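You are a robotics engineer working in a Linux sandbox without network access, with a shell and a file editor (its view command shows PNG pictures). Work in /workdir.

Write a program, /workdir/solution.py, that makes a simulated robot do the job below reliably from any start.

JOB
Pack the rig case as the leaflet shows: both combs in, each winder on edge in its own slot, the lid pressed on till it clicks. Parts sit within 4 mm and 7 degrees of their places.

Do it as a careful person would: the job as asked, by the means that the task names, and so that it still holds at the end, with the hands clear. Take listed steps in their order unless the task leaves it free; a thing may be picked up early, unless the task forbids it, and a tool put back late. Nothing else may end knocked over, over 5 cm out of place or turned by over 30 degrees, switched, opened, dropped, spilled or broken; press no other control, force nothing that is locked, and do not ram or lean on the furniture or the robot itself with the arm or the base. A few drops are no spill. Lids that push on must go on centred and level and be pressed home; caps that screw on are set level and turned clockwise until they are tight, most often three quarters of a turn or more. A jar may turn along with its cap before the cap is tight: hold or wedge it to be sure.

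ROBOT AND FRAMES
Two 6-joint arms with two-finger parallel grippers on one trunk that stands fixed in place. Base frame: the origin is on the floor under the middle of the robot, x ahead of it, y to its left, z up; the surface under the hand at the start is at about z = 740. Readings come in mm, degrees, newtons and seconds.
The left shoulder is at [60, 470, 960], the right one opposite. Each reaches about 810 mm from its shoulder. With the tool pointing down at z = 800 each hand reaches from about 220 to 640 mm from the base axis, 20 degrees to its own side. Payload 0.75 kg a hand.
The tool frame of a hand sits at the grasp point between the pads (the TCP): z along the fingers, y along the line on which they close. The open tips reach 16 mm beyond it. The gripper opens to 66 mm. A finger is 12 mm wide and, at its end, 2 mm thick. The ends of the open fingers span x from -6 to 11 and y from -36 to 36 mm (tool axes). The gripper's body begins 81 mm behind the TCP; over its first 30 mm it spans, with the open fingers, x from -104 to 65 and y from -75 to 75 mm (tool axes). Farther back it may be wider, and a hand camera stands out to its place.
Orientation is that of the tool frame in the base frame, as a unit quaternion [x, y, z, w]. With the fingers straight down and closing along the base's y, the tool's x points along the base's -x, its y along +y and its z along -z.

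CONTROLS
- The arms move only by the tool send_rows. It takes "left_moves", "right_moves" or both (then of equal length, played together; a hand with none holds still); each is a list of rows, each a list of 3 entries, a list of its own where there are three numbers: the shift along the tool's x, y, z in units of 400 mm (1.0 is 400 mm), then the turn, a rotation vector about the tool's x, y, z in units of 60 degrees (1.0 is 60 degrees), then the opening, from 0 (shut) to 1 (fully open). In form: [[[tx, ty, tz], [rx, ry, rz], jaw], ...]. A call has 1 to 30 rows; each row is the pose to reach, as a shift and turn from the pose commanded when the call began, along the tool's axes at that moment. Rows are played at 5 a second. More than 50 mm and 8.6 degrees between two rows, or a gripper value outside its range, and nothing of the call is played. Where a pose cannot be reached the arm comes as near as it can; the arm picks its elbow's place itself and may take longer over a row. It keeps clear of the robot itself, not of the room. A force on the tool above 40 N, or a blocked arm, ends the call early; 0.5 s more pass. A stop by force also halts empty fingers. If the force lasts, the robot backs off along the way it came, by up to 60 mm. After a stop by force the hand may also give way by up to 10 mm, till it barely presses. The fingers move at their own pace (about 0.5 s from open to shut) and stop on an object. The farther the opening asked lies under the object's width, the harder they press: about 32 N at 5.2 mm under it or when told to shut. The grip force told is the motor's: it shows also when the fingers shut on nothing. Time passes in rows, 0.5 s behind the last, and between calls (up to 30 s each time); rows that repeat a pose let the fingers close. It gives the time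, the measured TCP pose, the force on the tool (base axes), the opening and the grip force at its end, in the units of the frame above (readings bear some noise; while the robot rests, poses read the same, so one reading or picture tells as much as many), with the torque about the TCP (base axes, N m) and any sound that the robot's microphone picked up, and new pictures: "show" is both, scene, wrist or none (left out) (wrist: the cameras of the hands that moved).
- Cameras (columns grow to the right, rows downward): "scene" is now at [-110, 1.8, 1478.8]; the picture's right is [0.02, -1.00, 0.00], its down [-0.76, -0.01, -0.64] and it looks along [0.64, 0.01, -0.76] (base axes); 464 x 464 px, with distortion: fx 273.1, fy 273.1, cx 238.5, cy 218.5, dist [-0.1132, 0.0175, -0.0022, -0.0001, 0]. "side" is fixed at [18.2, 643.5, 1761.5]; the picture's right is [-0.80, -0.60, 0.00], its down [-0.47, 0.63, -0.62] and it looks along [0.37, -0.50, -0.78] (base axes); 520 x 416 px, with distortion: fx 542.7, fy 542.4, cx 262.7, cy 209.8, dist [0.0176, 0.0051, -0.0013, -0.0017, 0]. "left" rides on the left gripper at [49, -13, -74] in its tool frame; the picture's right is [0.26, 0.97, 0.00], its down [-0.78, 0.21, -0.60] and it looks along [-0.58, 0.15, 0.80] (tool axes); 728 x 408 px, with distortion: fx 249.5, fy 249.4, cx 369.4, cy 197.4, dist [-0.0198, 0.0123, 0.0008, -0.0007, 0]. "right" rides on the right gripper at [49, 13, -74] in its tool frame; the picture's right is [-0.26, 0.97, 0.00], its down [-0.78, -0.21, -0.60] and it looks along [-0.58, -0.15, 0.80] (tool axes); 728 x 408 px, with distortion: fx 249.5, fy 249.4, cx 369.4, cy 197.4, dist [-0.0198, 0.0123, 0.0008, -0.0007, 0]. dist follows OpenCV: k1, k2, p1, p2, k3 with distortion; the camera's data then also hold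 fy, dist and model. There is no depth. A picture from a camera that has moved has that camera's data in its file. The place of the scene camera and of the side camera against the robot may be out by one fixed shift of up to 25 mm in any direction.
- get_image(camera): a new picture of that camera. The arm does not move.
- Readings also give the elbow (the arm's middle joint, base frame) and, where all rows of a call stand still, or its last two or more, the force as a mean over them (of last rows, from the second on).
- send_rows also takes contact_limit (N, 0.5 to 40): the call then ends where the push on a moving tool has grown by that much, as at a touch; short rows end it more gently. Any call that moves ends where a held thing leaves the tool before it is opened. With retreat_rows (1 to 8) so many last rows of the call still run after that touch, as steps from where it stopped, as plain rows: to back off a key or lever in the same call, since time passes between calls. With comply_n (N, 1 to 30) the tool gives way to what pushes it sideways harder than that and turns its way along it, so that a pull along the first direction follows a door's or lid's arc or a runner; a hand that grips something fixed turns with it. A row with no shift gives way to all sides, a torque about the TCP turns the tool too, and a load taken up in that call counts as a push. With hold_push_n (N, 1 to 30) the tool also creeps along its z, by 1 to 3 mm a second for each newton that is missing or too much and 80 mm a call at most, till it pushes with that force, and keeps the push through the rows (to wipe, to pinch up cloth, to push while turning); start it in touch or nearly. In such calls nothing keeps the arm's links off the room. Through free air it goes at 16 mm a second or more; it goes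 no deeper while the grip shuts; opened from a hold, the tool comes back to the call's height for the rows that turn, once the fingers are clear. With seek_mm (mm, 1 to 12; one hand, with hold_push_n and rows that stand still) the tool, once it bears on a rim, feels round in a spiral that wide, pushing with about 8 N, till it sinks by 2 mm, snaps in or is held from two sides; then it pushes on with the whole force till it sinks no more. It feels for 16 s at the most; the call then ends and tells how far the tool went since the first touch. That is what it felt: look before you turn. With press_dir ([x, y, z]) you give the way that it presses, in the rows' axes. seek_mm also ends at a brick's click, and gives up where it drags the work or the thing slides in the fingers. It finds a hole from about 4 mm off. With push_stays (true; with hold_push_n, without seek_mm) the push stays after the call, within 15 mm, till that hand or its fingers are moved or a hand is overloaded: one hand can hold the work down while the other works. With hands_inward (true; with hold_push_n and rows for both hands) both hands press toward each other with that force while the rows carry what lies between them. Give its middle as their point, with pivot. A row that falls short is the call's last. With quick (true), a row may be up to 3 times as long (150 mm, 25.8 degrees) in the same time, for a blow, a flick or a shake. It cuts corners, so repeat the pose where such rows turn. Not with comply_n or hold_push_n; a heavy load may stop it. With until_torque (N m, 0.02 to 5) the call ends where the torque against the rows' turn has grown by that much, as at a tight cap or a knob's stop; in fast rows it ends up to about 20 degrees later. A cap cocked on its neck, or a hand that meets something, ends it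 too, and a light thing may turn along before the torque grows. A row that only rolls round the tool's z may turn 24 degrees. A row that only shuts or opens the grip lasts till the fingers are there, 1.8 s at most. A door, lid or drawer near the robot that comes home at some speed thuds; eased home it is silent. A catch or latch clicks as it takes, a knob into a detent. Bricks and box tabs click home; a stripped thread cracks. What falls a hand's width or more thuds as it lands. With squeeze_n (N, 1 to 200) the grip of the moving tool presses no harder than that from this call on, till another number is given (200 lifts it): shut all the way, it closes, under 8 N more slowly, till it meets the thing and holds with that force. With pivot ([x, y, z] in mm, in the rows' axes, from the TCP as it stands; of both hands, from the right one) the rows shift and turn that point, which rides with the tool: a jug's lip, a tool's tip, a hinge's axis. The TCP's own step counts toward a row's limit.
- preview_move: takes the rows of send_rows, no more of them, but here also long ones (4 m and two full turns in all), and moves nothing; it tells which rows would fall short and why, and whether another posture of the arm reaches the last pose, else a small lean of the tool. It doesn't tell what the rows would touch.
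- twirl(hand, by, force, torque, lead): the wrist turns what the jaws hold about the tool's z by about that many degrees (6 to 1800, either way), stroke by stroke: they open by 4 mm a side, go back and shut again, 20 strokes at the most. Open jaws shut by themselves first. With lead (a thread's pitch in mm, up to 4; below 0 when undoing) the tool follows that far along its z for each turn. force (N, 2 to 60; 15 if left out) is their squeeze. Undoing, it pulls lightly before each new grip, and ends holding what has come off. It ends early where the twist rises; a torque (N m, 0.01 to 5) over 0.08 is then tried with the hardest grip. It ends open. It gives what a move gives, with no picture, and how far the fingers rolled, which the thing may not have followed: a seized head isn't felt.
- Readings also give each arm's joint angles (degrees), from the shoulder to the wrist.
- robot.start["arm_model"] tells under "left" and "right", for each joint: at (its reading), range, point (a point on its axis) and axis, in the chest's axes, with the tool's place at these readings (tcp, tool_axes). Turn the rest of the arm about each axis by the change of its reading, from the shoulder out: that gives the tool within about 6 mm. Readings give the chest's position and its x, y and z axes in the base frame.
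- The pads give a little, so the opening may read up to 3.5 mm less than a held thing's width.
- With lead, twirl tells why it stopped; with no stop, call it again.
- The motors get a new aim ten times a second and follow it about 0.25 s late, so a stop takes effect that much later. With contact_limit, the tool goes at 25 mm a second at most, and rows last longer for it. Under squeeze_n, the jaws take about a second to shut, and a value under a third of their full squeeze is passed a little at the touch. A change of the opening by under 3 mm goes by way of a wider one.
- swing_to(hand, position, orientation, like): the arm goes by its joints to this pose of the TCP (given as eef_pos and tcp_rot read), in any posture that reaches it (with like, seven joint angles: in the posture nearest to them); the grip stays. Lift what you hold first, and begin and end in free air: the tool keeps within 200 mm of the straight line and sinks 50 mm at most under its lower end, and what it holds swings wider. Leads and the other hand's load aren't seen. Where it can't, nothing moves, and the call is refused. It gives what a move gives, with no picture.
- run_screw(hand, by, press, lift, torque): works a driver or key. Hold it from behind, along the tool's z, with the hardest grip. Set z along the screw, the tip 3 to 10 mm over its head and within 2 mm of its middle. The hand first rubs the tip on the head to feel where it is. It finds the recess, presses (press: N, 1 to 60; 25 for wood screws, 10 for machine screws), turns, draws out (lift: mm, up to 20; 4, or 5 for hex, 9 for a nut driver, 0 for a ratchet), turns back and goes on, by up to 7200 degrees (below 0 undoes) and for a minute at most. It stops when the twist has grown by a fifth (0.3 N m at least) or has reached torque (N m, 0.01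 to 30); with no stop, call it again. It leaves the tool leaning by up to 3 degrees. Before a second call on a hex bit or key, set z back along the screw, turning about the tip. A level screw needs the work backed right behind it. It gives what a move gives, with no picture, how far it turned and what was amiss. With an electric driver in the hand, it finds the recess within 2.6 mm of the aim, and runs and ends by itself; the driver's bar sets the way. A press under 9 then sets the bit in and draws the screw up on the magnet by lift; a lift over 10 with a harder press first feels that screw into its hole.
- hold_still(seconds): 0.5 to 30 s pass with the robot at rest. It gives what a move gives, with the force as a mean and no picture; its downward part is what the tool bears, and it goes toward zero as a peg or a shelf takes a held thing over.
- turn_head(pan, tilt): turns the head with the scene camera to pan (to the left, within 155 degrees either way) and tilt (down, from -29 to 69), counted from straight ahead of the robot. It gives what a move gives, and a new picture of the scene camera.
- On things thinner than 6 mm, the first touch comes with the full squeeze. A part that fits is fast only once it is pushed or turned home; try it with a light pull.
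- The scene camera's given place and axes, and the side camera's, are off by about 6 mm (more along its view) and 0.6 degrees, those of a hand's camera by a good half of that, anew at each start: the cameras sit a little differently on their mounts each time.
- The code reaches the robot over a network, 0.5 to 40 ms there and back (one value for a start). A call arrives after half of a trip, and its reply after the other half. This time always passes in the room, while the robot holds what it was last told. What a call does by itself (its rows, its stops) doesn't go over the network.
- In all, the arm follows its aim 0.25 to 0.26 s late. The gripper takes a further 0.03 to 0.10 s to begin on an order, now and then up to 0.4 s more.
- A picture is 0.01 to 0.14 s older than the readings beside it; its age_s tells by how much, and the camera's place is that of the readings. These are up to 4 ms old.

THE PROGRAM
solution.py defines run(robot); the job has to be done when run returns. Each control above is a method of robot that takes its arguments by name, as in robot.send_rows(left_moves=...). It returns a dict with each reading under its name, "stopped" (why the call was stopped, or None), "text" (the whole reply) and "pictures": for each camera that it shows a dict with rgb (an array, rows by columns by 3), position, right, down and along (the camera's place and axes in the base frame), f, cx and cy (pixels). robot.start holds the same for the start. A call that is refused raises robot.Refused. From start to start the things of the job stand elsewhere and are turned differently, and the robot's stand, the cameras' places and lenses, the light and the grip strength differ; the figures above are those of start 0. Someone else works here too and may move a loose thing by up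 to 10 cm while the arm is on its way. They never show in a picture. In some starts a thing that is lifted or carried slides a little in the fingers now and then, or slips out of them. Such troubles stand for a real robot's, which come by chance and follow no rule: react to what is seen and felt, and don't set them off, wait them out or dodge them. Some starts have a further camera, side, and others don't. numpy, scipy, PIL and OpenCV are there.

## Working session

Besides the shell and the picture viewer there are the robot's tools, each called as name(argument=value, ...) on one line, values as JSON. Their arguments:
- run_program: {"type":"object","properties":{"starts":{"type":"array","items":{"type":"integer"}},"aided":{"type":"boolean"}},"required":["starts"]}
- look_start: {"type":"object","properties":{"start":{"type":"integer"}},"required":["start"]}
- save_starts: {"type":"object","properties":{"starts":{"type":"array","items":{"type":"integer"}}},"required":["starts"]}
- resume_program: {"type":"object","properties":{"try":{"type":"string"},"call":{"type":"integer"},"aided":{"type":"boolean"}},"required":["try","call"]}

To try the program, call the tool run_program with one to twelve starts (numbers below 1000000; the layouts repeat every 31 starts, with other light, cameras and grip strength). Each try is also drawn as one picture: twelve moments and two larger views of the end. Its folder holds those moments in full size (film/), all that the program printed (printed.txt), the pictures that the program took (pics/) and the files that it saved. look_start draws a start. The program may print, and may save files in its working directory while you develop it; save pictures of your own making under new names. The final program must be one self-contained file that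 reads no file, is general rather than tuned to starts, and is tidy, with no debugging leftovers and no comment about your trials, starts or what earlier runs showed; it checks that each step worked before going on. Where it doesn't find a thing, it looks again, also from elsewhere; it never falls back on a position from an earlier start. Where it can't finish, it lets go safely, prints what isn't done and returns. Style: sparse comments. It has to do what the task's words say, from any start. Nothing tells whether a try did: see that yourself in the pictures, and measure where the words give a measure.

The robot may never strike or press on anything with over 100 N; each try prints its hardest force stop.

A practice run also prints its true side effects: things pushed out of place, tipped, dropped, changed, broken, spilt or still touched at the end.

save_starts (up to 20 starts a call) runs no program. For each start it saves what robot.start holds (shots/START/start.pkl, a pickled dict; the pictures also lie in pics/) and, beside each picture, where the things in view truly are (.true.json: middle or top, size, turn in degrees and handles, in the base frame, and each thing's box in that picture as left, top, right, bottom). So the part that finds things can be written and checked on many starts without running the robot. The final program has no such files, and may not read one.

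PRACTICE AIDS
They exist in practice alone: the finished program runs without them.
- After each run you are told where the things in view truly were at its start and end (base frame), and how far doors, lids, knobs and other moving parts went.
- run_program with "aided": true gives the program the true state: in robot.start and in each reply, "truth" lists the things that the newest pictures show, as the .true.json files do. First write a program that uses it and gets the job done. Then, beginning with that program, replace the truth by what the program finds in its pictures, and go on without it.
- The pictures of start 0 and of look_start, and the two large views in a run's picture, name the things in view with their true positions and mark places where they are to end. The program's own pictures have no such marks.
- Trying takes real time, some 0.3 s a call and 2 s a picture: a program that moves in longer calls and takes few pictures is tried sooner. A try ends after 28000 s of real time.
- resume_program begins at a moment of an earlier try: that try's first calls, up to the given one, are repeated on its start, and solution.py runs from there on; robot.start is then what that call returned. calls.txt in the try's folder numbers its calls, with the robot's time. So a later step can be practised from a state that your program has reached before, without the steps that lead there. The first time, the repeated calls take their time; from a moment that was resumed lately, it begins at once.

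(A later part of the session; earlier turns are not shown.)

```bash
cd /workdir && cat src/f_cell.py src/j_run.py
```

```text
# ---------------------------------------------------------------- moving and looking

class Cell:
    """The robot and what it knows of the table, in the frame of the board."""

    PARK = np.array([0, 0, 88, 0, 75, 0]) * DEG

    def __init__(self, robot):
        self.robot = robot
        self.arms = [Arm(robot.start, name) for name in ('left', 'right')]
        self.board, self.case = (board_shape(), np.eye(4)), Thing('case', 'case')
        self.case.pose, self.case.packed = np.eye(4), True
        self.leaflet = self.due = None
        self.combs = [Thing('comb', 'comb') for _ in BAY]
        self.winders = [Thing(kind, colour) for kind in BAY for colour in COLOURS]
        self.lid = Thing('lid', 'blue')
        self.things = self.combs + self.winders + [self.lid]
        self.parked = set()
        self.clicked = False

    def other(self, arm):
        return self.arms[arm is self.arms[0]]

    def bodies(self, *without):
        return [self.board] + [t.body for t in [self.case] + self.things if t.pose is not None and t not in without]

    def terrain(self, *without):
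        leaflet = [(leaflet_shape(), self.leaflet)] * (self.leaflet is not None)
        return Terrain(self.bodies(*without, *(arm.load for arm in self.arms)) + leaflet)

    def call(self, control, **arguments):
        try:
            reply = control(**arguments)
        except self.robot.Refused as refusal:
            raise Setback(str(refusal)) from refusal
        self.clicked |= self.due is self.lid and any(sound in str(reply.get('heard')) for sound in ('snap', 'click'))
        for arm in self.arms:
            arm.read(reply)
            if arm.load:
                arm.load.pose = arm.tool @ arm.grip
        for thing in self.things:
            if thing.pose is not None:
                thing.last_seen = thing.pose
        return reply

    def conclude(self, arm, reply, aim):
        trouble = reply['stopped'] or arm.astray(aim) and 'the arm fell short'
        arm.aim = arm.q.copy() if trouble else aim
        arm.in_step &= not trouble and 'out of reach' not in reply['text']
        for hand in self.arms:
            if hand.load and hand.width < 4:
                hand.load.pose = None
                hand.load, trouble = None, 'slipped out of the fingers'
        if trouble:
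            raise Setback(trouble)

    def swing(self, arm, q):
        """Moves by an absolute order, after which the commanded pose is known exactly."""
        T, arm.way = arm.kin.forward(q), np.sign(q - arm.q)
        reply = self.call(self.robot.swing_to, hand=arm.name, position=T[:3, 3].tolist(),
                          orientation=Rotation.from_matrix(T[:3, :3]).as_quat().tolist())
        arm.in_step = True
        self.conclude(arm, reply, q)

    def play(self, arm, aims, **options):
        for chunk in np.array_split(aims, (len(aims) + 20) // 21):
            reply = self.call(self.robot.send_rows, **{arm.name + '_moves': arm.rows(chunk)}, **options)
            self.conclude(arm, reply, chunk[-1])
        return reply

    def move(self, arm, postures, pace=.8):
        before = arm.q
        self.play(arm, arm.aims(arm.paced(postures, pace)))
        arm.learn_lag(before, .25)

    def glide(self, arm, *tools, pace=.25):
        """Moves the tool through these poses along straight lines."""
        self.move(arm, [q for a, b in zip((arm.tool, *tools), tools) for q in arm.line(a, b)], pace)

    def shift(self, arm, shifts):
        """Shifts the command without turning it; the arm follows such rows more exactly."""
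        aim, q, start = arm.aim, arm.q, arm.kin.forward(arm.aim)
        aims = arm.kin.inverse(np.array([shifted(start, offset) for offset in shifts]))
        if not (aims[:, 1] < arm.kin.limits[1, 1]).all():
            raise Setback('out of reach')
        self.play(arm, aims)
        asked, turned = arm.aim - aim, arm.q - q
        arm.way = np.clip(arm.way + (asked - turned) / arm.FRICTION + turned * (asked * turned > 0) / (.1 * DEG), -1, 1)

    def nudge(self, arm, offset, point):
        rows = int(np.clip(norm(offset) / 2, 2, 10))
        self.shift(arm, np.linspace(0, arm.shift_for(np.asarray(offset), point), rows + 1)[1:])

    def roll(self, arm, angle):
        """Turns the last joint alone, taking up its play."""
        play, arm.way[5] = (np.sign(angle) - arm.way[5]) * arm.FRICTION[5], np.sign(angle)
        self.play(arm, [arm.aim + np.eye(6)[5] * (angle + play)])

    def wiggle(self, arm, radius, sink):
        phase = np.arange(1, 21) / 20
        size = radius * np.minimum(phase / .75, (1 - phase) / .25)
        self.shift(arm, np.c_[size * np.cos(21 * phase), size * np.sin(21 * phase), -sink * phase])

    def set_jaw(self, arm, width):
        arm.jaw = float(np.clip(width, 0, WIDE))
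        self.play(arm, [arm.aim])

    def withdraw(self, arm, height=45):
        """Draws the open fingers up in their own plane."""
        across = arm.tool[:3, 1]
        self.glide(arm, shifted(arm.tool, height * unit(EZ - across * across[2])), pace=.3)

    def travel(self, arm, goal):
        """Moves by the joints to a posture, on the flattest arc that clears the table's things and the robot."""
        if not arm.in_step:
            self.swing(arm, arm.q - np.array([0, 4, 0, 0, 0, 0]) * DEG)
        terrain, outline = self.terrain(), arm.outline()
        share = np.linspace(0, 1, int(np.clip(2 * arm.strides(arm.q, goal), 4, 24)))[:, None]
        arcs = []
        for up, forth in itertools.product((0, 2, 5, 9, 14, 20), (0, 5, 11)):
            bump = np.sin(np.pi * share).clip(0) ** .7 * DEG * np.array([0, -1.5 * up, up - forth, 0, .3 * up, 0])
            path = arm.q + share * (goal - arm.q) + bump
            tools = np.array([arm.tool_at(q) for q in path])
            depth = terrain.depth(apply(tools, outline), 16, 20) + (20 - arm.room(tools, outline)).clip(0)
            arcs.append((10 * (depth - np.interp(share[:, 0], (0, 1), depth[[0, -1]])).max() + up + 4 * forth, path))
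        note('arc %d' % np.argmin([arc[0] for arc in arcs])) if np.argmin([arc[0] for arc in arcs]) % 3 else 0
        self.move(arm, cheapest(arcs)[1][1:])

    def park(self, arm):
        if arm not in self.parked:
            self.travel(arm, np.r_[self.PARK[:5], np.clip(arm.q[5], -2, 2)])
            self.parked.add(arm)

    def transit(self, arm, tool):
        """Brings the tool over the table; the other arm makes way unless it holds something."""
        goal = arm.joints(tool)
        if not self.other(arm).load:
            self.park(self.other(arm))
        self.parked.discard(arm)
        self.travel(arm, goal)

    def inspect(self, target, distance, arms, spent=(), toward=EZ):
        """Looks at a point from as near `toward` as is handy, and from none of the places `spent`."""
        terrain, options = self.terrain(), []
        for arm in arms:
            eyes = arm.leanings(target) @ pose(distance * EZ)
            tools = eyes @ DOWN @ turn(EY, 16) @ pose(-arm.mount[:3, 3])
            way = np.nan_to_num(abs(arm.rough_joints(tools) - arm.q)).max(1)
            cost = arm.strain(tools) + 16 * (1 - eyes[:, :3, 2] @ toward) + way / 2 + (arm in self.parked)
            cost += terrain.depth(apply(tools, arm.outline()), 16, 30)
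            cost += sum(4 * np.exp(-(norm(eyes[:, :3, 3] - place) / 60) ** 2) for place in spent)
            options.append((cost.min(), arm, tools[cost.argmin()]))
        cost, arm, tool = cheapest(options)
        if cost > 40:
            raise Setback('no view of that place')
        arm.jaw = WIDE
        self.transit(arm, tool)
        return self.look(arm)

    def look(self, arm):
        """Takes a picture with the hand's camera and corrects the arm's estimate by it."""
        view = View(self.play(arm, [arm.aim], show='wrist')['pictures'][arm.name])
        if not arm.calibrated:
            arm.find_mount(view)
        view.pose = arm.tool @ arm.mount
        for hand in self.arms:
            for hull in finger_hulls(hand.width) + list(HAND_CORNERS.reshape(-1, 8, 3)) * (hand is not arm):
                view.hide(apply(hand.tool, hull))
        fixed, loose = self.bodies()[:2], self.bodies()[2:]
        for doubt in (0, 30) if arm.calibrated else (0,):
            view.pose, H, prior = arm.camera_prior(doubt)
            fit = view.locate(fixed, loose, prior, wide=np.trace(prior) > 6)
            view.located = fit.share > .55 and fit.matched > 40 and (arm.calibrated or fit.weakest > .35)
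            if view.located:
                arm.absorb(H, prior, fit)
                break
        view.pose = arm.tool @ arm.mount
        if arm.load:
            arm.load.pose = arm.tool @ arm.grip
        return view

    def follow(self, view, thing, cov, rivals=(), least=.5):
        """Corrects a part's pose by a picture, also trying the poses `rivals`; tells whether the part was there."""
        others = self.bodies(thing)

        def best(fit, poses):
            return max([fit] + [view.track((thing.shape, T), others, cov) for T in poses],
                       key=lambda rival: rival.evidence * (1.2 if rival is fit else 1))

        fit = best(view.track(thing.body, others, cov), rivals)
        if thing.colour in COLOURS:
            offset, unexplained = view.slide(thing, fit.pose, others)
            if unexplained > (15 if thing.winder else 30):
                return False
            if norm(offset) > 3:
                fit = view.track((thing.shape, fit.pose @ pose(offset)), others, cov)
        elif thing.kind == 'comb' and not thing.packed and all(thing is not arm.load for arm in self.arms):
            if view.belies(thing, fit.pose):
                fit = view.track((thing.shape, fit.pose @ turn(EX, 180)), others, cov)
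            if fit.share < .85 and view.sees(apply(fit.pose, thing.patch)).mean() > .7:
                fit = best(fit, [fit.pose @ pose(side * SLOT_PITCH * EX) for side in SIDES])
        found = fit.share > least and fit.matched > 20
        if found:
            thing.pose = fit.pose
        return found

    def follow_case(self, view):
        """Corrects the case and the combs in it, within the play that their stops leave them."""
        for thing in [self.case] + [comb for comb in self.combs if comb.packed]:
            self.follow(view, thing, np.diag((.6 * PLAY) ** 2))
            thing.pose = nudged(thing.home, np.clip(gap(thing.home, thing.pose), -PLAY, PLAY))

    def confirm(self, view, thing):
        """Tells whether a picture shows the part right down in its place."""
        play = ([2, .7, .2], [.5, .3, 1]) if thing.winder else ([.6, .6, .2], [.1, .1, .4])
        fit = view.track((thing.shape, thing.home), self.bodies(thing), spread(*play, thing.home))
        note('confirm %s %d %.2f' % (thing.name, fit.matched, fit.share))
        if fit.share > .7 and fit.matched > 30:
            thing.pose = fit.pose
            return thing.check_seat()
        return False

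    def follow_load(self, arm, view, rivals=()):
        """Corrects where the load sits; a winder held by its faces can only slide and swivel in the pads' plane."""
        thing, pad = arm.load, arm.tool @ pose(PAD + .2 * arm.side * EY)
        snug = spread([2, .3, 2], [.8, 3, 1], pad)
        attempts = [(snug, .5), (9 * snug, .6), (snug, .33)]
        if thing.winder and arm.width < 15:
            held = inv(pad) @ thing.pose
            held = pose(R=rot(np.cross(held[:3, 1], EY) * np.sign(held[1, 1]))) @ held
            held[1, 3] = 0
            thing.pose = pad @ held
            rivals = [pad @ turn(EY, 10 * side) @ held for side in SIDES]
            attempts[0] = spread([3.5, .14, 3.5], [.45, 6, .35], pad), .33
        L = lever(gap(pad, thing.pose)[:3])
        if not any(self.follow(view, thing, L @ cov @ L.T, rivals, least) for cov, least in attempts):
            raise Setback('not seen in the hand')
        arm.grip = inv(arm.tool) @ thing.pose


# ---------------------------------------------------------------- the job

TRIES = 8
SURVEY = [(0, 70), (-140, 110), (-110, 290), (100, 290), (120, 110)]


def calibrate(cell, arm):
    """Looks over this arm's half of the board until it is known where its hand truly is; gives the charts."""
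    for distance in (250, 220, 290):
        with contextlib.suppress(Setback):
            views = [cell.inspect(np.array([x, y * arm.side, 0.]), distance, [arm]) for x, y in SURVEY]
            if all(view.located for view in views[-3:]) and arm.mount_share > .75:
                arm.calibrated = True
                return [Chart(view) for view in views if view.located]
        arm.forget()
    raise Setback(f'the {arm.name} hand cannot make out the board')


def give_seats(cell, order):
    for comb, (kind, y) in zip(cell.combs, BAY.items()):
        comb.base, comb.seat = cell.case, pose((0, y, CASE_FLOOR + comb.half[2]))
        for winder in cell.winders:
            if winder.kind == kind:
                x, z = (order[kind].index(winder.colour) - 2) * SLOT_PITCH, COMB_BASE - comb.half[2] + winder.half[2]
                winder.base, winder.seat = comb, pose((x, 0, z)) @ turn(EZ, 90)
    cell.lid.base, cell.lid.seat = cell.case, pose((CASE_FLANGE + cell.lid.half[2]) * EZ) @ turn(EZ, 90)


def prepare(cell):
    for arm in cell.arms:
        cell.swing(arm, cell.PARK)
        cell.parked.add(arm)
    chart, stand = overview(cell)
    charts = [chart]
    for arm in cell.arms:
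        arm.stand = stand
        charts += calibrate(cell, arm)
        stand = shifted(stand, arm.state[:3])
    give_seats(cell, read_leaflet(cell, charts))
    take_stock(cell, charts=charts)
    if all(comb.pose is not None for comb in cell.combs):
        cell.combs[0].pose, cell.combs[1].pose = sorted((comb.pose for comb in cell.combs), key=lambda T: -T[1, 3])
    for thing in cell.things:
        thing.check_seat()


def next_part(cell, tries):
    """The leaflet's order; within a step the far slots come first, as the hand leans over the near ones."""
    steps = ['comb', *BAY, 'lid']
    return min((thing for thing in cell.things if not thing.packed), default=cell.lid,
               key=lambda thing: (steps.index(thing.kind), tries[thing] // 3, -thing.seat[0, 3]))


def work(cell):
    tries, checked = collections.Counter(), False
    while not (cell.clicked and cell.lid.packed):
        thing = cell.due = next_part(cell, tries)
        tries[thing] += 1
        if tries[thing] > TRIES:
            raise Setback(f'gave up on the {thing.name}')
        try:
            if any(part.pose is None for part in cell.things):
                take_stock(cell)
            for part in cell.things:
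                if part.hinders(thing, tries[thing] % 3 == 0):
                    pack(cell, part)
            if thing is cell.lid:
                checked = checked or audit(cell, cell.winders)
                if checked:
                    close_case(cell)
            elif not thing.packed and (tries[thing] == 1 or audit(cell, uppermost(cell))):
                checked = False
                pack(cell, thing)
        except Setback as trouble:
            print(f'{thing.name}: {trouble}')
            recover(cell)


def uppermost(cell):
    """The packed parts that carry no other."""
    packed = [thing for thing in cell.things if thing.packed]
    return [thing for thing in packed if all(other.base is not thing for other in packed)]


def close_case(cell):
    if not (cell.clicked or cell.lid.check_seat()):
        pack(cell, cell.lid)
    press_lid(cell)
    audit(cell, [cell.lid])


def run(robot):
    cell = Cell(robot)
    try:
        prepare(cell)
        work(cell)
    except Setback as trouble:
        left_out = ', '.join(thing.name for thing in cell.things if not thing.packed)
        print(f'Stopped: {trouble}. Not in place: {left_out or "nothing"}. The lid is not pressed home.')
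    else:
        print('The case is packed and its lid has clicked.')
    for arm in cell.arms:
        with contextlib.suppress(Setback):
            cell.park(arm)
```

```bash
cd /workdir && cat lg.sh pic.py rp.py snap.py; ls; ls -d tries/037* 2>/dev/null || ls -d */037* 
```

```text
#!/bin/bash
# lg.sh run from to
awk -F'[[ ]' -v a=$2 -v b=$3 '($2>=a&&$2<=b)' runs/$1/log.txt | grep -v "follow case" | sed 's/ winder//; s/moved \[[^]]*\]//; s/corr \[[^]]*\]//; s/ [0-9]*s\]/]/; s/  */ /g' | cut -c1-${4:-170}
# pic.py run calls : raw pictures
import sys
from replay import *
import numpy as np
d=glob.glob('runs/'+sys.argv[1])[0]; L=records(d); nums=sorted({int(os.path.basename(f).split('_')[0]) for f in glob.glob(d+'/pics/*.png')})
M=dict(zip([i for i,(n,k,r) in enumerate(L) if isinstance(r,dict) and r['pictures']],nums)); ims=[]
for n in eval(sys.argv[2]):
    im=cv2.imread(glob.glob('%s/pics/%03d_*.png'%(d,M[n]))[0])
    im=np.ascontiguousarray(im[::-1,::-1]) if im.shape[1]==728 else cv2.resize(im[90:350],(728,408))
    im=(255*(im/255.)**.8).astype(np.uint8); cv2.putText(im,str(n),(5,20),0,.7,(0,255,0),2); ims.append(im)
while len(ims)>1 and len(ims)%2: ims.append(ims[0]*0)
cv2.imwrite('v/a.png',np.vstack([np.hstack(ims[i:i+2]) for i in range(0,len(ims),2)]))
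import sys; sys.path.insert(0,'/workdir')
from replay import *
G=load('/workdir/solution.py'); replay(G,'runs/'+sys.argv[1]); print(sys.argv[1],'replayed')
# snap.py run calls : pickles the cell as it was at those looks; restore(G, run, call) -> cell, view
import sys
from replay import *
def restore(G,run,n):
    S=pickle.load(open('/tmp/snap_%s_%s.pkl'%(run,n),'rb'))
    c=G['Cell'](Replay('runs/'+run)); c.leaflet=S['leaflet']
    G['give_seats'](c,{'long':['red','yellow','blue','orange','green'],'short':['blue','green','orange','red','yellow']})
    for t,(p,k) in zip(c.things,S['things']): t.pose,t.packed=p,k
    for a,d in zip(c.arms,S['arms']): a.__dict__.update(d)
    v=G['View'].__new__(G['View']); v.__dict__.update(S['view'])
    return c,v
if __name__=='__main__':
    d='runs/'+sys.argv[1]; G=load(d+'/solution.py'); want=eval(sys.argv[2])
    def hook(kind,v,c,x):
        if kind=='look' and v.n in want:
            pickle.dump(dict(leaflet=c.leaflet,things=[(t.pose,t.packed) for t in c.things],view={k:w for k,w in v.__dict__.items() if k not in('last','fits')},
              arms=[{k:v for k,v in a.__dict__.items() if k not in ('kin','load')} for a in c.arms]),open('/tmp/snap_%s_%s.pkl'%(sys.argv[1],v.n),'wb'))
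    G['HOOK']=hook
    replay(G,d,max(want))
G.json
__pycache__
aid.py
along.py
bright.py
bright2.py
bun.py
bun2.py
desc.py
dev.py
drift.py
ds
dsl.py
ed.py
exp.py
expo.py
fin.py
final.py
final_031.py
final_034.py
fing.py
fitlid.py
fr.py
fr2.py
goodbad.py
held.py
kerr.pkl
kerr.py
kerr2.py
keys.py
lag.pkl
lagdata.py
lagfit.py
leaf.pkl
leafmos.py
lg.sh
mk.sh
mkcal.py
mkcomb.py
mkds.py
mkds2.py
mkfol.py
mkheld.py
mklid.py
moved.py
ov.py
ov2.py
pf.py
pic.py
pics
plantest.py
probe_lib.py
pt.sh
rec.py
replay.py
res.py
rp.py
runs
see.py
shots
snap.py
solution.py
src
src_015
src_018
src_020
src_024
src_025
src_027
src_031
src_034
src_036
src_037
src_old
start0
t1.py
t10.py
t10b.py
t10c.py
t4.py
t4lib.py
t5.py
t6.py
tab.py
tab.txt
tast.py
tb.py
tcal.py
tch.py
tcomb.py
tcomb2.py
tconf.py
tconf2.py
tcrowd.py
tf.py
tfol.py
tfol2.py
tg.py
th.py
thp.py
thv.py
tl.py
tl2.py
tleaf.py
tleaf2.py
tleaf3.py
tlev.py
tlid.py
tmap.py
tprev.py
tsearch.py
tslide.py
tsurv.py
tways.py
v
x_drag.py
runs/037_start12404
runs/037_start12411
runs/037_start12412
runs/037_start12415
runs/037_start12418
runs/037_start12426
runs/037_start12433
runs/037_start12445
runs/037_start12446
runs/037_start12450
```

```bash
cd /workdir && ./lg.sh 037_start12433 400 520 200 | head -120; cat rec.py | head -80
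```

```text
[400] p 0.4 f 4.5 w 0 off [-0.6 -0.2 14.9 -0. 0.4 -0.3]
[401] p 0.0 f 3.8 w 0 off [-1.3 0.7 12.6 -0.1 0.5 -0.3]
[402] p 2.3 f 3.7 w 0 off [-0.6 1.2 11.4 0.1 0.2 -0.1]
[403] p 0.9 f 4.8 w 0 off [0.1 0.2 5.3 0. 0.3 -0.1]
[404] p 0.9 f 4.5 w 0 off [-0.3 0.3 0.4 0. 0.4 -0.1]
[407] look right n 311 share 0.78 w 66.0
[407] follow short green True 96 0.97 
[407] released off [-0.5 2.6 0.2 -0.1 0.5 -0. ]
[407] PLAN short blue at [163.5 351.1 -1.2] left pass cost 54.48 face 3 pad [-12. 0. 3.8] pitch 48.0 skew [-0. -0. -48.] goal [-111.2 135.3 85. ] lean 45.0
[411] look left n 333 share 0.87 w 65.6
[411] follow short blue True 71 0.74 
[411] PLAN short blue at [163.5 350.9 -4.7] left pass cost 50.7 face 3 pad [0. 0. 3.6] pitch 32.0 skew [-4.8 1.7 -40. ] goal [-111.2 135.3 85. ] lean 45.0
[413] look left n 301 share 0.89 w 65.6
[413] follow short blue True 79 0.71 
[414] pickmiss 0 [-0.5 -6. ] jaw 64.9 span 48.9
[415] pickmiss 1 [-0.8 -7.2] jaw 64.9 span 48.9
[417] look left n 198 share 0.81 w 65.6
[417] follow short blue False 77 0.48 
[417] SAY short blue: not seen between the fingers
[420] look left n 402 share 0.86 w 65.6
[420] confirm long red 157 0.92
[420] confirm long yellow 144 0.94
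[420] confirm short red 51 0.94
[420] confirm short orange 50 0.85
[420] confirm short green 52 0.91
[423] look right n 421 share 0.8 w 66.0
[423] confirm long orange 168 0.97
[423] confirm long green 113 0.93
[425] look right n 253 share 0.73 w 66.0
[425] confirm long blue 106 0.95
[427] look right n 306 share 0.86 w 66.0
[427] confirm short yellow 83 0.92
[427] PLAN short blue at [163.7 350.4 -2.7] left pass cost 51.6 face 3 pad [0. 0. 3.8] pitch -40.0 skew [-0. -0. -40.] goal [-111.2 135.3 85. ] lean 45.0
[430] look left n 71 share 0.84 w 65.6
[430] follow short blue True 86 0.82 
[430] PLAN short blue at [168.5 353.3 -6.7] left drag cost 60.35 face 3 pad [0.3 -0.9 11.4] pitch -34.38 skew [0. 0. 0.] goal [174.5 353.3 -7.5] lean 90.0
[432] look left UNLOCATED n 0 share 0.0 w 65.6
[432] follow short blue True 95 0.68 
[436] look left UNLOCATED n 0 share 0.0 w 66.0
[436] follow short blue True 88 0.97 
[436] dragged off [-8.7 -2.4 5.7 10.4 27.3 -6.9]
[436] PLAN short blue at [165.8 350.8 -1.8] left drag cost 66.77 face 3 pad [11.7 4.3 10.4] pitch 51.92 skew [0. 0. 0.] goal [185.8 350.8 -7.5] lean 90.0
[439] look left n 290 share 0.8 w 66.0
[439] follow short blue True 38 0.41 
[444] look left n 273 share 0.75 w 66.0
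[444] follow short blue True 53 0.51 
[444] dragged off [-22.6 4.1 7.3 11.8 28.2 5.1]
[444] PLAN short blue at [163.2 354.9 -0.3] left drag cost 78.55 face 3 pad [3.1 4.4 10.3] pitch 54.13 skew [0. 0. 0.] goal [175.2 314.9 -7.5] lean 90.0
[446] look left n 318 share 0.8 w 66.0
[446] follow short blue True 28 0.4 
[451] look left n 373 share 0.8 w 66.0
[451] follow short blue True 33 0.69 
[451] dragged off [-19.3 42.6 7. 10.9 29.4 6.1]
[451] PLAN short blue at [156. 357.5 -0.5] left drag cost 61.99 face 3 pad [-3.5 4.3 10.3] pitch 55.51 skew [0. 0. 0.] goal [176. 317.5 -7.5] lean 90.0
[453] look left n 339 share 0.79 w 66.0
[453] follow short blue True 26 0.35 
[458] look left n 363 share 0.76 w 65.9
[458] follow short blue True 24 0.51 
[458] dragged off [-30.2 42.1 7.2 7.7 31.8 12.6]
[458] PLAN short blue at [145.7 359.6 -0.3] left drag cost 31.02 face 3 pad [-6.1 4.5 10.5] pitch -61.26 skew [0. 0. 0.] goal [180.7 359.6 -7.5] lean 90.0
[461] look left UNLOCATED n 0 share 0.0 w 65.9
[461] follow short blue True 59 0.94 
[466] look left UNLOCATED n 0 share 0.0 w 65.9
[466] follow short blue False 0 0.0 
[466] SAY short blue: did not slide as meant
[468] move left err [0.3 1.2 7.2 0.1 -0.7 -0.5] dq*10 [2.1 -3.5 -8.2 -1. 4.5 7.6] q [0. -0. 87. -0. 75. -4.]
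[471] look left n 421 share 0.72 w 65.9
[471] identify short blue 0.39
[473] look left n 606 share 0.88 w 65.9
[473] identify short blue 0.87
[476] look right n 453 share 0.79 w 66.0
[476] confirm long red 153 0.94
[476] confirm long green 83 0.98
[478] look right n 429 share 0.81 w 66.0
[478] confirm long orange 168 0.98
[478] confirm short green 61 0.53
[481] look left n 606 share 0.9 w 65.9
[481] follow comb False 0 0.0 
[481] confirm long yellow 142 0.94
[481] confirm long blue 142 0.93
[484] look right n 363 share 0.81 w 66.0
[484] confirm short red 76 0.86
[484] confirm short orange 102 0.89
[484] confirm short yellow 78 0.92
[486] look right n 241 share 0.72 w 66.0
[486] follow comb False 0 0.0 
[486] confirm short green 102 0.89
[486] PLAN short blue at [142. 360.7 1.1] left drag cost 23.02 face 1 pad [5.2 6.1 9.5] pitch 70.77 skew [0. 0. 0.] goal [177. 360.7 -7.5] lean 90.0
[491] look left n 215 share 0.72 w 65.9
[491] follow short blue True 69 0.59 
[496] look left UNLOCATED n 207 share 0.5 w 66.0
[496] follow short blue True 45 0.45 
[496] dragged off [-34.7 0.2 7.9 -1.2 43.1 0. ]
[496] PLAN short blue at [142.4 360.9 0.3] left drag cost 22.6 face 1 pad [5.1 6. 9.6] pitch 70.45 skew [0. 0. 0.] goal [177.4 360.9 -7.5] lean 90.0
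[498] look left n 206 share 0.72 w 66.0
[498] follow short blue True 50 0.46 
[503] look left n 242 share 0.57 w 65.9
[503] follow short blue True 53 0.52 
[503] dragged off [-33.9 0.2 8.8 -1.4 42.4 -0.3]
[503] PLAN short blue at [143.5 361.1 1.3] left drag cost 22.68 face 1 pad [5.2 5.9 9.6] pitch 69.79 skew [0. 0. 0.] goal [178.5 361.1 -7.5] lean 90.0
[505] look left n 205 share 0.72 w 65.9
[505] follow short blue True 48 0.33 
[510] look left UNLOCATED n 191 share 0.49 w 66.0
[510] follow short blue True 53 0.54 
[510] dragged off [-35.1 -0.2 8.7 -1.7 41.6 -0.6]
[510] PLAN short blue at [143.4 360.9 1.2] left drag cost 22.44 face 1 pad [6.1 5.8 9.7] pitch 68.99 skew [0. 0. 0.] goal [178.4 360.9 -7.5] lean 90.0
[512] look left n 212 share 0.72 w 66.0
[512] follow short blue True 47 0.39 
[517] look left UNLOCATED n 208 share 0.49 w 65.8
[517] follow short blue True 56 0.56 
[517] dragged off [-35.5 0.2 8.7 -1.7 41.3 -0.4]
[517] PLAN short blue at [142.9 361.1 1.1] left drag cost 22.32 face 1 pad [6. 5.7 9.8] pitch 68.7 skew [0. 0. 0.] goal [177.9 361.1 -7.5] lean 90.0
[519] look left n 223 share 0.72 w 65.8
[519] follow short blue True 47 0.47 


import os, pickle, time, traceback
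_F=[None]
def log(*a):
    if _F[0] is None: _F[0]=open(os.environ.get('LOGF','log.txt'),'w')
    with np.printoptions(precision=1,suppress=True,linewidth=200):
        print('[%d %.0fs]'%(Rec.n,Rec.t),*[round(float(x),2) if isinstance(x,(float,np.floating)) else ' '.join(str(x).split()).replace('[ ','[') for x in a],file=_F[0],flush=True)
class Rec:
    n=0;t=0;truth=[];all={};origin=None
    def __init__(s,robot):
        for h in ('left','right'):
            if h not in robot.start['pictures']: robot.start['pictures'][h]=robot.get_image(camera=h)['pictures'][h]
        s.r=robot;s.start=robot.start;s.Refused=robot.Refused;s.f=None if type(robot).__name__=='Replay' else open('rec.pkl','wb');s.put('start',{},s.start)
    def put(s,name,kw,r):
        if isinstance(r,dict):
            Rec.t=r.get('t',Rec.t)
            if r.get('pictures'):
                Rec.truth=[t for t in r.get('truth',[]) if 'yaw' in t]
                for t in Rec.truth:
                    if t['name']=='case kit board' and Rec.origin is None: Rec.origin=np.array(t['centre'])+[25,0,2]
                    Rec.all[t['name']+(str(np.round(np.array(t['centre'])/20)) if 'comb' in t['name'] else '')]=t
            r={**r,'pictures':{c:{k:v for k,v in p.items() if k!='rgb'} for c,p in r.get('pictures',{}).items()}}
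        if s.f: pickle.dump((name,kw,r),s.f);s.f.flush()
    def __getattr__(s,name):
        def call(**kw):
            Rec.n+=1
            try: r=getattr(s.r,name)(**kw)
            except s.Refused as e:
                s.put(name,kw,str(e)); log('REFUSED',name,e); raise
            s.put(name,kw,r)
            if r.get('stopped'): log('STOPPED',r['stopped'])
            for k in r:
                if not k.startswith(('left','right','chest','head')) and k not in ('stopped','text','t','truth','pictures','taken'): log('EXTRA',k,r[k])
            return r
        return call
def true_near(thing):
    c=[t for t in Rec.truth if thing.name in t['name']]
    if not c or thing.pose is None or Rec.origin is None: return ''
    t=min(c,key=lambda t:norm(np.array(t['centre'])-Rec.origin-thing.pose[:3,3]))
    yaw=np.arctan2(thing.pose[1,0],thing.pose[0,0])/DEG-t['yaw']-90*(thing.kind=='comb')
    return 'est-true %s yaw %.1f tilt %.1f/%d'%(np.round(thing.pose[:3,3]+Rec.origin-t['centre'],1),(yaw+90)%180-90,np.arccos(np.clip(thing.pose[2,2],-1,1))/DEG,t['tilt'])
def tw(t): return np.r_[t[:3],t[3:]/DEG]
def note(tag,thing=None,goal=None): log('   ',tag,*(['off',tw(gap(goal,thing.pose))] if thing else []))
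_print=print
def print(*a,**k):
    _print(*a,**k)
    if 'file' not in k: log('SAY',*a)
def _wrap(owner,name,after):
    f=getattr(owner,name) if not isinstance(owner,dict) else owner[name]
    def g(*a,**k):
        t=time.process_time(); r=f(*a,**k); _T[name]=_T.get(name,0)+time.process_time()-t; after(r,*a,**k); return r
    if isinstance(owner,dict): owner[name]=g
    else: setattr(owner,name,g)
_T={}
def _keep(r,v,*a,**k): v.last=r; v.fits=getattr(v,'fits',[])+[r]
_wrap(View,'locate',_keep); _wrap(View,'track',_keep)
def _look(v,cell,arm,**k): v.n=Rec.n; log('  look',arm.name,'' if v.located else 'UNLOCATED','' if arm.calibrated else 'mount %.2f'%arm.mount_share,'n',v.last.matched,'share',v.last.share,'corr',tw(gap(v.last.motion@v.last.pose,v.last.pose)),'w',arm.width); HOOK('look',v,cell,arm)
_wrap(Cell,'look',_look)
def _follow(r,cell,v,thing,*a,**k): (thing.packed and norm(v.pose[:3,3]-thing.pose[:3,3])>150 and r) or log('    follow',thing.name,r,v.last.matched,v.last.share,'moved',tw(gap(inv(v.last.motion)@v.last.pose,v.last.pose)),true_near(thing)); HOOK('follow',v,cell,thing)
_wrap(Cell,'follow',_follow)
def _move(r,cell,arm,postures,*a,**k): norm(gap(arm.tool_at(postures[-1]),arm.tool)[:3])>7 and log('      move',arm.name,'err',tw(gap(arm.tool_at(postures[-1]),arm.tool)),'dq*10',(arm.q-postures[-1])/DEG*10,'q',np.round(arm.q/DEG))
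_wrap(Cell,'move',_move)
def _plan(p,cell,thing,giver=None):
    U=turn(EX,-90*p.face)
    log('PLAN',thing.name,'at',thing.pose[:3,3],p.arm.name,p.purpose,'cost',p.cost,'face',p.face,'pad',apply(U@p.held,PAD),'pitch',np.arcsin((U@p.held)[2,0])/DEG,'skew',gap(U@p.held,U@p.grasp)[3:]/DEG,'goal',p.goal[:3,3],'lean',np.arccos(min(1,abs(p.goal[2,2])))/DEG)
_wrap(globals(),'plan_move',_plan)
def HOOK(*a): pass
cv2.setNumThreads(1)
_run=run
def run(robot):
    try: _run(Rec(robot))
    except Exception:
        log(traceback.format_exc()); print('CRASH',traceback.format_exc()[-300:])
    log('cpu',time.process_time(),{k:round(v,1) for k,v in _T.items()})
```

```bash
cd /workdir && cat src/b_vision.py
```

```text
# ---------------------------------------------------------------- edge fitting

PAINTS = {
    'none': (90, 90, 90), 'table': (175, 140, 100), 'board': (118, 122, 118), 'line': (190, 192, 188),
    'block': (175, 142, 95), 'case': (48, 49, 53), 'rib': (105, 107, 112), 'comb': (205, 205, 200),
    'slot': (150, 150, 146), 'mat': (84, 85, 89), 'pane': (62, 76, 76), 'paper': (210, 210, 210),
    'red': (170, 38, 42), 'orange': (220, 112, 40), 'yellow': (205, 172, 38), 'green': (48, 128, 58),
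    'blue': (34, 76, 168),
}
HUES = {'red': (8, 45, .35), 'orange': (48, 71, .52), 'yellow': (75, 108, .4),
        'green': (115, 190, .25), 'blue': (205, 260, .25)}
FADING = ('orange', 'yellow')
PAINT = {name: i for i, name in enumerate(PAINTS)}
OPPONENT = np.array([[1 / 3, 1, .5], [1 / 3, -1, .5], [1 / 3, 0, -1]], np.float32)
SIDE_SHADE = -0.45


def features(rgb):
    """Log brightness, red against green, yellow against blue."""
    return np.log(np.asarray(rgb, np.float32) + 12) @ OPPONENT


LOOKS = features(list(PAINTS.values()))


def sample(image, pixels):
    return cv2.remap(image, pixels.astype(np.float32), None, cv2.INTER_LINEAR)


def colour_masks(looks, slack=0):
    """Which pixels show each colour, given their features relative to grey; with slack, also under glare."""
    hue, purity = np.arctan2(looks[..., 2], looks[..., 1]) / DEG % 360, norm(looks[..., 1:])
    return {colour: (hue > a - 10 * slack) & (hue < b + 10 * slack) & (purity > least * (1 - .55 * slack))
            for colour, (a, b, least) in HUES.items()}


def box(x, y, z, paint):
    return [min(x), min(y), min(z), max(x), max(y), max(z), PAINT[paint]]


class Shape:
    """A rigid set of boxes with points strewn along their edges."""

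    def __init__(self, boxes, step=1.5):
        boxes = np.array(boxes, float)
        self.lo, self.hi, self.paint = boxes[:, :3], boxes[:, 3:6], boxes[:, 6].astype(int)
        self.extent, self.panes = np.array([self.lo.min(0), self.hi.max(0)]), self.paint == PAINT['pane']
        rows = []
        for i, size in enumerate(self.hi - self.lo):
            if self.paint[i] == PAINT['table']:
                continue
            for axis, a, b in itertools.product(range(3), (0, 1), (0, 1)):
                pitch = step if size[axis] < 300 else 2 * step
                n = int(round(size[axis] / pitch))
                part = np.tile(np.r_[np.roll([0., a, b], axis), axis, i, pitch, len(rows)], (n, 1))
                part[:, axis] = (np.arange(n) + .5) / max(n, 1)
                rows.append(part)
        rows = np.vstack(rows)
        fraction, owner = rows[:, :3], rows[:, 4].astype(int)
        self.points = self.lo[owner] + fraction * (self.hi - self.lo)[owner]
        self.along = np.eye(3)[rows[:, 3].astype(int)]
        self.faces = (2 * fraction - 1) * (1 - self.along)
        self.step, self.edge = rows[:, 5], rows[:, 6].astype(int)


def slabs(origin, rays, lo, hi):
    step = 1 / np.where(abs(rays) < 1e-7, 1e-7, rays).astype(np.float32).T[:, :, None]
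    a = (lo - origin).astype(np.float32).T[:, None] * step
    b = (hi - origin).astype(np.float32).T[:, None] * step
    enter = np.minimum(a, b)
    near, far = enter.max(0), np.maximum(a, b).min(0)
    return np.where((near <= far) & (far > 0), near, np.inf), enter


def cast(origin, rays, bodies):
    """What each ray meets first among (shape, pose) pairs: distance, paint, body, how far the face looks up."""
    depth, upward = np.full(len(rays), np.inf), np.ones(len(rays))
    paint, owner = np.zeros(len(rays), int), np.full(len(rays), -1)
    for k, (shape, T) in enumerate(bodies):
        o, d = apply(inv(T), origin), rays @ T[:3, :3]
        i = np.flatnonzero(slabs(o, d, shape.extent[:1], shape.extent[1:])[0][:, 0] < depth)
        if not len(i):
            continue
        near, enter = slabs(o, d[i], shape.lo, shape.hi)
        near[:, shape.panes] = np.inf
        rows, first = np.arange(len(i)), near.argmin(1)
        closer = near[rows, first] < depth[i]
        i, rows, first = i[closer], rows[closer], first[closer]
        depth[i], paint[i], owner[i] = near[rows, first], shape.paint[first], k
        axis = enter[:, rows, first].argmax(0)
        upward[i] = -np.sign(d[i, axis]) * T[2, axis]
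    return depth, paint, owner, upward


def panes_crossed(origin, rays, depth, bodies):
    """How many see-through faces tint each ray; the walls of a shell show from its inside only."""
    count = np.zeros(len(rays))
    for shape, T in bodies:
        if shape.panes.any():
            d, lo, hi = rays @ T[:3, :3], shape.lo[shape.panes], shape.hi[shape.panes]
            outward = d[:, :2] @ (lo + hi).T[:2] >= 0
            count += (outward & (slabs(apply(inv(T), origin), d, lo, hi)[0] < depth[:, None])).sum(1)
    return count


class Edges:
    """Model points with their edge's direction and the change of colour across it; at folds it may go either way."""

    def __init__(self, points, along, change, variance=1.5, folds=False):
        self.points, self.along, self.change, self.variance, self.folds = points, along, change, variance, folds
        weight = change * [0.25, 1, 1]
        self.weight = (weight / np.maximum((weight * change).sum(1), 1e-6)[:, None]).astype(np.float32)

    def __len__(self):
        return len(self.points)

    def moved(self, T):
        return Edges(apply(T, self.points), self.along @ T[:3, :3].T, self.change, self.variance, self.folds)


class Fit:
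    """A fit's outcome: the share of all edge points that match, and the lesser of those along x and along y."""

    def __init__(self, motion, cov, matched=0, shown=0):
        self.motion, self.cov, self.matched, self.shown = motion, cov, matched, shown
        self.share = self.weakest = matched / max(shown, 1)
        self.evidence = matched * self.share ** 2
        self.info, self.pull = np.zeros((6, 6)), np.zeros(6)


class View:
    """One picture with its lens, its camera's pose and the pixels that are not hidden."""

    def __init__(self, picture, reach=480., spacing=4.):
        self.reach, self.spacing = reach, spacing
        self.rgb = np.asarray(picture['rgb'], np.float32)
        smooth = cv2.GaussianBlur(self.rgb, (0, 0), 0.7)
        self.features = features(smooth)
        self.focal = np.array([picture['f'], picture.get('fy', picture['f'])])
        self.centre = np.array([picture['cx'], picture['cy']])
        self.dist = np.array(picture.get('dist', np.zeros(5)), float)
        u, _, vt = np.linalg.svd(np.c_[picture['right'], picture['down'], picture['along']])
        self.pose = pose(picture['position'], u @ vt)
        self.clear = np.zeros(self.rgb.shape[:2], np.uint8)
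        self.clear[2:-2, 2:-2] = 1
        looks = self.features[::4, ::4].reshape(-1, 3)
        dull = looks[(norm(looks[:, 1:]) < .22) & (looks[:, 0] > 4.4) & (looks[:, 0] < 5.45)]
        tint = np.median(np.vstack([dull, np.zeros((200, 3))]), 0).astype(np.float32)
        # Where red saturates, yellow and orange fade toward white; `washed` is how warm such a pixel may truly be.
        restored = self.features[..., 2] * np.clip((smooth[..., 1] - 190) / 25, 1, 2.5)
        self.washed = np.maximum(restored - tint[2], (smooth[..., 1] - 232) / 60) * (smooth[..., 0] > 232)
        self.features[..., 1:] -= tint[1:]

    def project(self, points):
        c = apply(inv(self.pose), points)
        x, y = np.moveaxis(c[..., :2] / np.maximum(c[..., 2:], 1.), -1, 0)
        k1, k2, p1, p2, k3 = self.dist
        r = np.minimum(x * x + y * y, 4)
        gain = 1 + r * (k1 + r * (k2 + r * k3))
        a, b = np.clip(x, -2, 2), np.clip(y, -2, 2)
        bent = [x * gain + 2 * p1 * a * b + p2 * (r + 2 * a * a), y * gain + p1 * (r + 2 * b * b) + 2 * p2 * a * b]
        return np.stack(bent, -1) * self.focal + self.centre

    def rays(self, pixels):
        flat = (np.asarray(pixels, float).reshape(-1, 1, 2) - self.centre) / self.focal
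        xy = cv2.undistortPoints(flat, np.eye(3), self.dist)[:, 0]
        return unit(np.c_[xy, np.ones(len(xy))]) @ self.pose[:3, :3].T

    def shows(self, pixels):
        h, w = self.clear.shape
        return self.clear[np.clip(pixels[..., 1] + .5, 0, h - 1).astype(int),
                          np.clip(pixels[..., 0] + .5, 0, w - 1).astype(int)] > 0

    def sees(self, points):
        return self.shows(self.project(points)) & ((points - self.pose[:3, 3]) @ self.pose[:3, 2] > 10)

    def hide(self, corners, margin=2):
        """Masks the convex body with these corners."""
        depth = (corners - self.pose[:3, 3]) @ self.pose[:3, 2] - 4
        cuts = [corners[i] + (corners[j] - corners[i]) * depth[i] / (depth[i] - depth[j])
                for i in np.flatnonzero(depth > 0) for j in np.flatnonzero(depth <= 0)]
        if depth.max() > 0:
            hull = cv2.convexHull(np.round(self.project(np.vstack([corners[depth > 0]] + cuts))).astype(np.int32))
            cv2.fillConvexPoly(self.clear, hull, 0)
            cv2.polylines(self.clear, [hull], True, 0, 2 * margin + 1)

    def across(self, points, along):
        """Pixels, unit normals in the picture and pixels per mm along the edge."""
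        pixels = self.project(points)
        tangent = self.project(points + along * .5) - pixels
        return pixels, unit(tangent)[:, ::-1] * [1, -1], 2 * norm(tangent)

    def edges(self, bodies, others, spacing):
        """The edges of the (shape, pose) pairs that should show among the others."""
        eye, found = self.pose[:3, 3], []
        for shape, T in bodies:
            toward, points = apply(inv(T), eye) - shape.points, apply(T, shape.points)
            i = ((shape.faces * toward).max(1) > 0) & (norm(toward) < self.reach) & self.sees(points)
            points, along = points[i], shape.along[i] @ T[:3, :3].T
            pixels, normals, scale = self.across(points, along)
            keep = np.diff(np.cumsum(scale * shape.step[i]) // spacing, prepend=0) > 0
            edge = shape.edge[i][keep]
            found.append([a[keep] for a in (points, along, pixels, normals)] + [np.bincount(edge)[edge]])
        points, along, pixels, normals, in_line = (np.concatenate(a) for a in zip(*found))
        if not len(points):
            return Edges(points, along, points)
        rays = self.rays(np.vstack([pixels - .6 * normals, pixels + .6 * normals]))
        depth, paint, owner, upward = (a.reshape(2, -1) for a in cast(eye, rays, [*bodies, *others]))
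        look = LOOKS[paint].astype(float)
        look[..., 0] += SIDE_SHADE * (1 - np.clip(upward, 0, 1)) * (paint != PAINT['case'])
        own, other = (panes_crossed(eye, rays, depth.ravel(), group).reshape(2, -1) for group in (bodies, others))
        look += (1 - .55 ** (own + other))[..., None] * (LOOKS[PAINT['pane']] - look)
        change = look[1] - look[0]
        off = depth - norm(points - eye)
        slack = 1.5 + .015 * norm(points - eye)
        solid = ((owner < len(bodies)) & (abs(off) < slack)).any(0) & (norm(change) > .25)
        keep = (solid | (own[0] != own[1]) & (norm(change) > .09)) & (off.min(0) > -slack)
        folds = (paint[0] == paint[1]) & (paint[0] >= PAINT['red'])
        return Edges(points[keep], along[keep], change[keep], 1 + .07 * in_line[keep], folds[keep, None])

    @staticmethod
    def strip(image, pixels, normals, offsets):
        at = (pixels[:, None] + offsets[..., None] * normals[:, None]).astype(np.float32)
        return cv2.remap(image, at, None, cv2.INTER_LINEAR, borderMode=cv2.BORDER_REPLICATE), at

    def responses(self, edges, pixels, normals, reach):
        """How much each place across each edge looks like that edge, 0 to 1."""
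        strip, at = self.strip(self.features, pixels, normals, np.arange(-reach - 1.5, reach + 2)[None])
        washed = sample(self.washed, at) * (abs(edges.change[:, 2:]) > .7)
        strip[..., 2] = np.where(washed > 0, washed, strip[..., 2])
        step = strip[:, 3:] - strip[:, :-3]
        response = np.einsum('ntc,nc->nt', step, edges.weight)
        response = np.maximum(response, -.7 * response * edges.folds)
        scale = np.array([.5, 1, 1], np.float32)
        agree = response * norm(edges.change * scale)[:, None] / (norm(step * scale) + .01)
        shown = self.shows(at)
        response = np.tanh(np.maximum(response - .06, 0) * 2.2) * np.clip(agree * 2 - .5, 0, 1)
        return response, shown[:, 3:] & shown[:, :-3]

    def sharpen(self, pixels, normals, offsets):
        """The steepest place of the colour step near each offset, to a fraction of a pixel."""
        grid = np.arange(-3, 3.1, .5)
        strip = self.strip(self.rgb, pixels, normals, offsets[:, None] + grid)[0]
        slope = np.einsum('ntc,nc->nt', strip[:, 2:] - strip[:, :-2], strip[:, 9] - strip[:, 3])
        slope = np.maximum(slope - .45 * slope[:, 2:-2].max(1, keepdims=True), 1e-6)
        return offsets + slope @ grid[1:-1] / slope.sum(1)

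    def linearise(self, edges, motion, pivot):
        points = apply(motion, edges.points)
        pixels, normals, _ = self.across(points, edges.along @ motion[:3, :3].T)
        shift = ((self.project(points + .1 * np.eye(3)[:, None]) - pixels) * normals).sum(-1).T * 10
        return pixels, normals, np.c_[shift, np.cross(points - apply(motion, pivot), shift)]

    def search(self, edges, pivot, cov):
        """The twist about the pivot that lays the most edges on their like; an annealed random search."""
        pixels, normals, J = self.linearise(edges, np.eye(4), pivot)
        root = np.linalg.cholesky(cov)
        _, sizes, axes = np.linalg.svd(J @ root / np.sqrt(len(J)), full_matrices=False)
        root = root @ axes.T
        A = (J @ root).T.astype(np.float32)
        reach = int(np.clip(3 * np.percentile(norm(A.T), 90), 6, 110))
        response, shown = self.responses(edges, pixels, normals, reach)
        response = np.where(shown, response, 0).astype(np.float32)
        base = np.arange(len(J)) * (2 * reach + 1)
        random = np.random.default_rng(0)
        z = np.vstack([np.zeros(6), random.normal(size=(2000, 6)) * random.uniform(.4, 1.5, (2000, 1))])
        width = np.clip(.3 * sizes[1], 1.5, 9)
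        while True:
            size = 2 * int(round(width * .75)) + 1
            soft = ndimage.uniform_filter1d(ndimage.maximum_filter1d(response, size), size)
            soft = np.where(shown, soft, np.maximum(soft, .25))
            soft[:, [0, -1]] = .1
            at = np.clip(z.astype(np.float32) @ A + (reach + .5), 0, 2 * reach).astype(np.int32)
            score = soft.ravel()[at + base].mean(1) - (z * z).sum(1) * max(.003, .5 / len(J))
            best = z[np.argsort(-score)[:30]]
            if width <= 1.5:
                return root @ best[0]
            jitter = random.normal(size=(750, 6)) * np.minimum(.5, .45 * width / np.maximum(sizes, 1e-6))
            z = np.vstack([best, np.repeat(best, 25, 0) + jitter])
            width *= .7

    def match(self, edges, pixels, normals, width):
        reach = int(2 * width + 1)
        response, shown = self.responses(edges, pixels, normals, reach)
        grid = np.arange(-reach, reach + 1)
        peaks = response * shown * (response >= ndimage.maximum_filter1d(response, 3))
        peaks[:, [0, -1]] = 0
        k = (peaks * np.exp(-.5 * (grid / (1.3 * width)) ** 2)).argmax(1)
        strength = peaks[np.arange(len(k)), k]
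        return self.sharpen(pixels, normals, grid[k]), np.where(strength > .15, strength, 0), shown[:, reach]

    def fit(self, edges_at, pivot, cov, wide=True, twist=np.zeros(6)):
        """The rigid motion of a model, with prior `cov` about `pivot`, that matches the picture.

        edges_at(motion) gives the model's visible edges after such a motion."""
        prior = np.linalg.inv(cov)

        def motion():
            return nudged(pose(pivot), twist) @ pose(-pivot)

        if wide:
            edges = edges_at(motion())
            if len(edges) >= 8:
                twist = twist + self.search(edges, pivot + twist[:3], cov)
        for widths in ((5, 3), (2, 1.4, 1.2)) if wide else ((2.5, 1.6, 1.2),):
            edges, start = edges_at(motion()), motion()
            if len(edges) < 8:
                return Fit(np.eye(4), cov)
            for width in widths:
                pixels, normals, J = self.linearise(edges, motion() @ inv(start), apply(start, pivot))
                offset, strength, shown = self.match(edges, pixels, normals, width)
                step = np.zeros(6)
                for _ in range(4):
                    weight = strength / (1 + ((offset - J @ step) / (.7 * width)) ** 2) ** 2 / edges.variance
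                    info = J.T @ (J * weight[:, None])
                    step = np.linalg.solve(info + prior, J.T @ (weight * offset) - prior @ twist)
                twist = np.r_[twist[:3] + step[:3], rotvec(rot(step[3:]) @ rot(twist[3:]))]
        good = (strength > 0) & (abs(offset - J @ step) < 1.3)
        result = Fit(motion(), np.linalg.inv(info + prior), good.sum(), (shown | good).sum())
        result.info, result.pull = info, (info + prior) @ twist
        ways = abs(edges.along).argmax(1)
        result.weakest = ((np.bincount(ways, good) + 10) / (np.bincount(ways, shown | good) + 10))[:2].min()
        return result

    def locate(self, bodies, others, cov, wide=True):
        """Corrects the camera's pose against bodies that stand still; from several starts if it is very unsure."""
        guess = self.pose

        def edges_at(motion):
            self.pose = inv(motion) @ guess
            edges = self.edges(bodies, others, 1.75 * self.spacing)
            self.pose = guess
            return edges.moved(motion)

        starts = np.random.default_rng(0).multivariate_normal(np.zeros(6), cov, 5 * (np.trace(cov) > 100))
        result = max((self.fit(edges_at, guess[:3, 3], cov, wide, twist) for twist in (np.zeros(6), *starts, *-starts)),
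                     key=lambda fit: fit.evidence)
        result.pose = inv(result.motion) @ guess
        return result

    def track(self, body, others, cov, wide=True):
        """Corrects a body's pose."""
        shape, T = body
        result = self.fit(lambda motion: self.edges([(shape, motion @ T)], others, self.spacing), T[:3, 3], cov, wide)
        result.pose = result.motion @ T
        return result

    def slide(self, thing, T, others):
        """How far along its length a coloured bar lies from T, and the length in mm that still does not agree."""
        lo, hi, eye = thing.patch[0], thing.patch[-1], self.pose[:3, 3]
        origin, marks = apply(inv(T), eye), np.arange(-hi[0] - 30, hi[0] + 30)
        points = apply(T, np.outer(marks, EX) + np.clip(origin, lo + 3.5, hi - 3.5) * [0, 1, 1])
        rays, pixels = unit(points - eye), self.project(points)
        depth, paint, _, _ = cast(eye, rays, others)
        behind = depth - norm(points - eye)
        telling = self.sees(points) & (behind > 0) & (paint != PAINT[thing.colour])
        uncluttered = (paint > PAINT['table']) | (behind < 45)
        looks = sample(self.features, pixels[None])[0]
        offsets = np.outer(np.arange(-30, 30.1, .5), EX)
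        covered = np.isfinite(slabs(origin, rays @ T[:3, :3], lo + offsets, hi + offsets)[0])
        surely, maybe = (masks[thing.colour][:, None] for masks in (colour_masks(.65 * looks), colour_masks(looks, 1)))
        if thing.colour in FADING:
            maybe |= sample(self.washed, pixels[:, None]) > .15
            surely |= (sample(cv2.erode(self.washed, disc(3)), pixels[:, None]) > .45) & (LOOKS[paint, 2:] < .2)
        wrong = np.where(covered, ~maybe, surely & uncluttered[:, None])[telling].sum(0)
        best = np.argmin(wrong + .3 * norm(offsets))
        return offsets[best], wrong[best]

    def belies(self, comb, T):
        """Whether a comb at T shows a plain face where its slots should be, or slots on its back."""
        facing, marks = unit(apply(inv(T), self.pose[:3, 3]))[2], np.arange(-2.5 * SLOT_PITCH, 2.5 * SLOT_PITCH)
        points = apply(T, np.outer(marks, EX) + np.sign(facing) * comb.half[2] * EZ)
        seen = self.sees(points)
        if abs(facing) < .6 or seen.mean() < .5:
            return False
        light = sample(self.features, self.project(points[None, seen]))
        bands = (light - light.mean(1))[0, :, 0] * np.exp(2j * np.pi * marks[seen] / SLOT_PITCH)
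        return (abs(bands.mean()) > .055) != (facing > 0)
```

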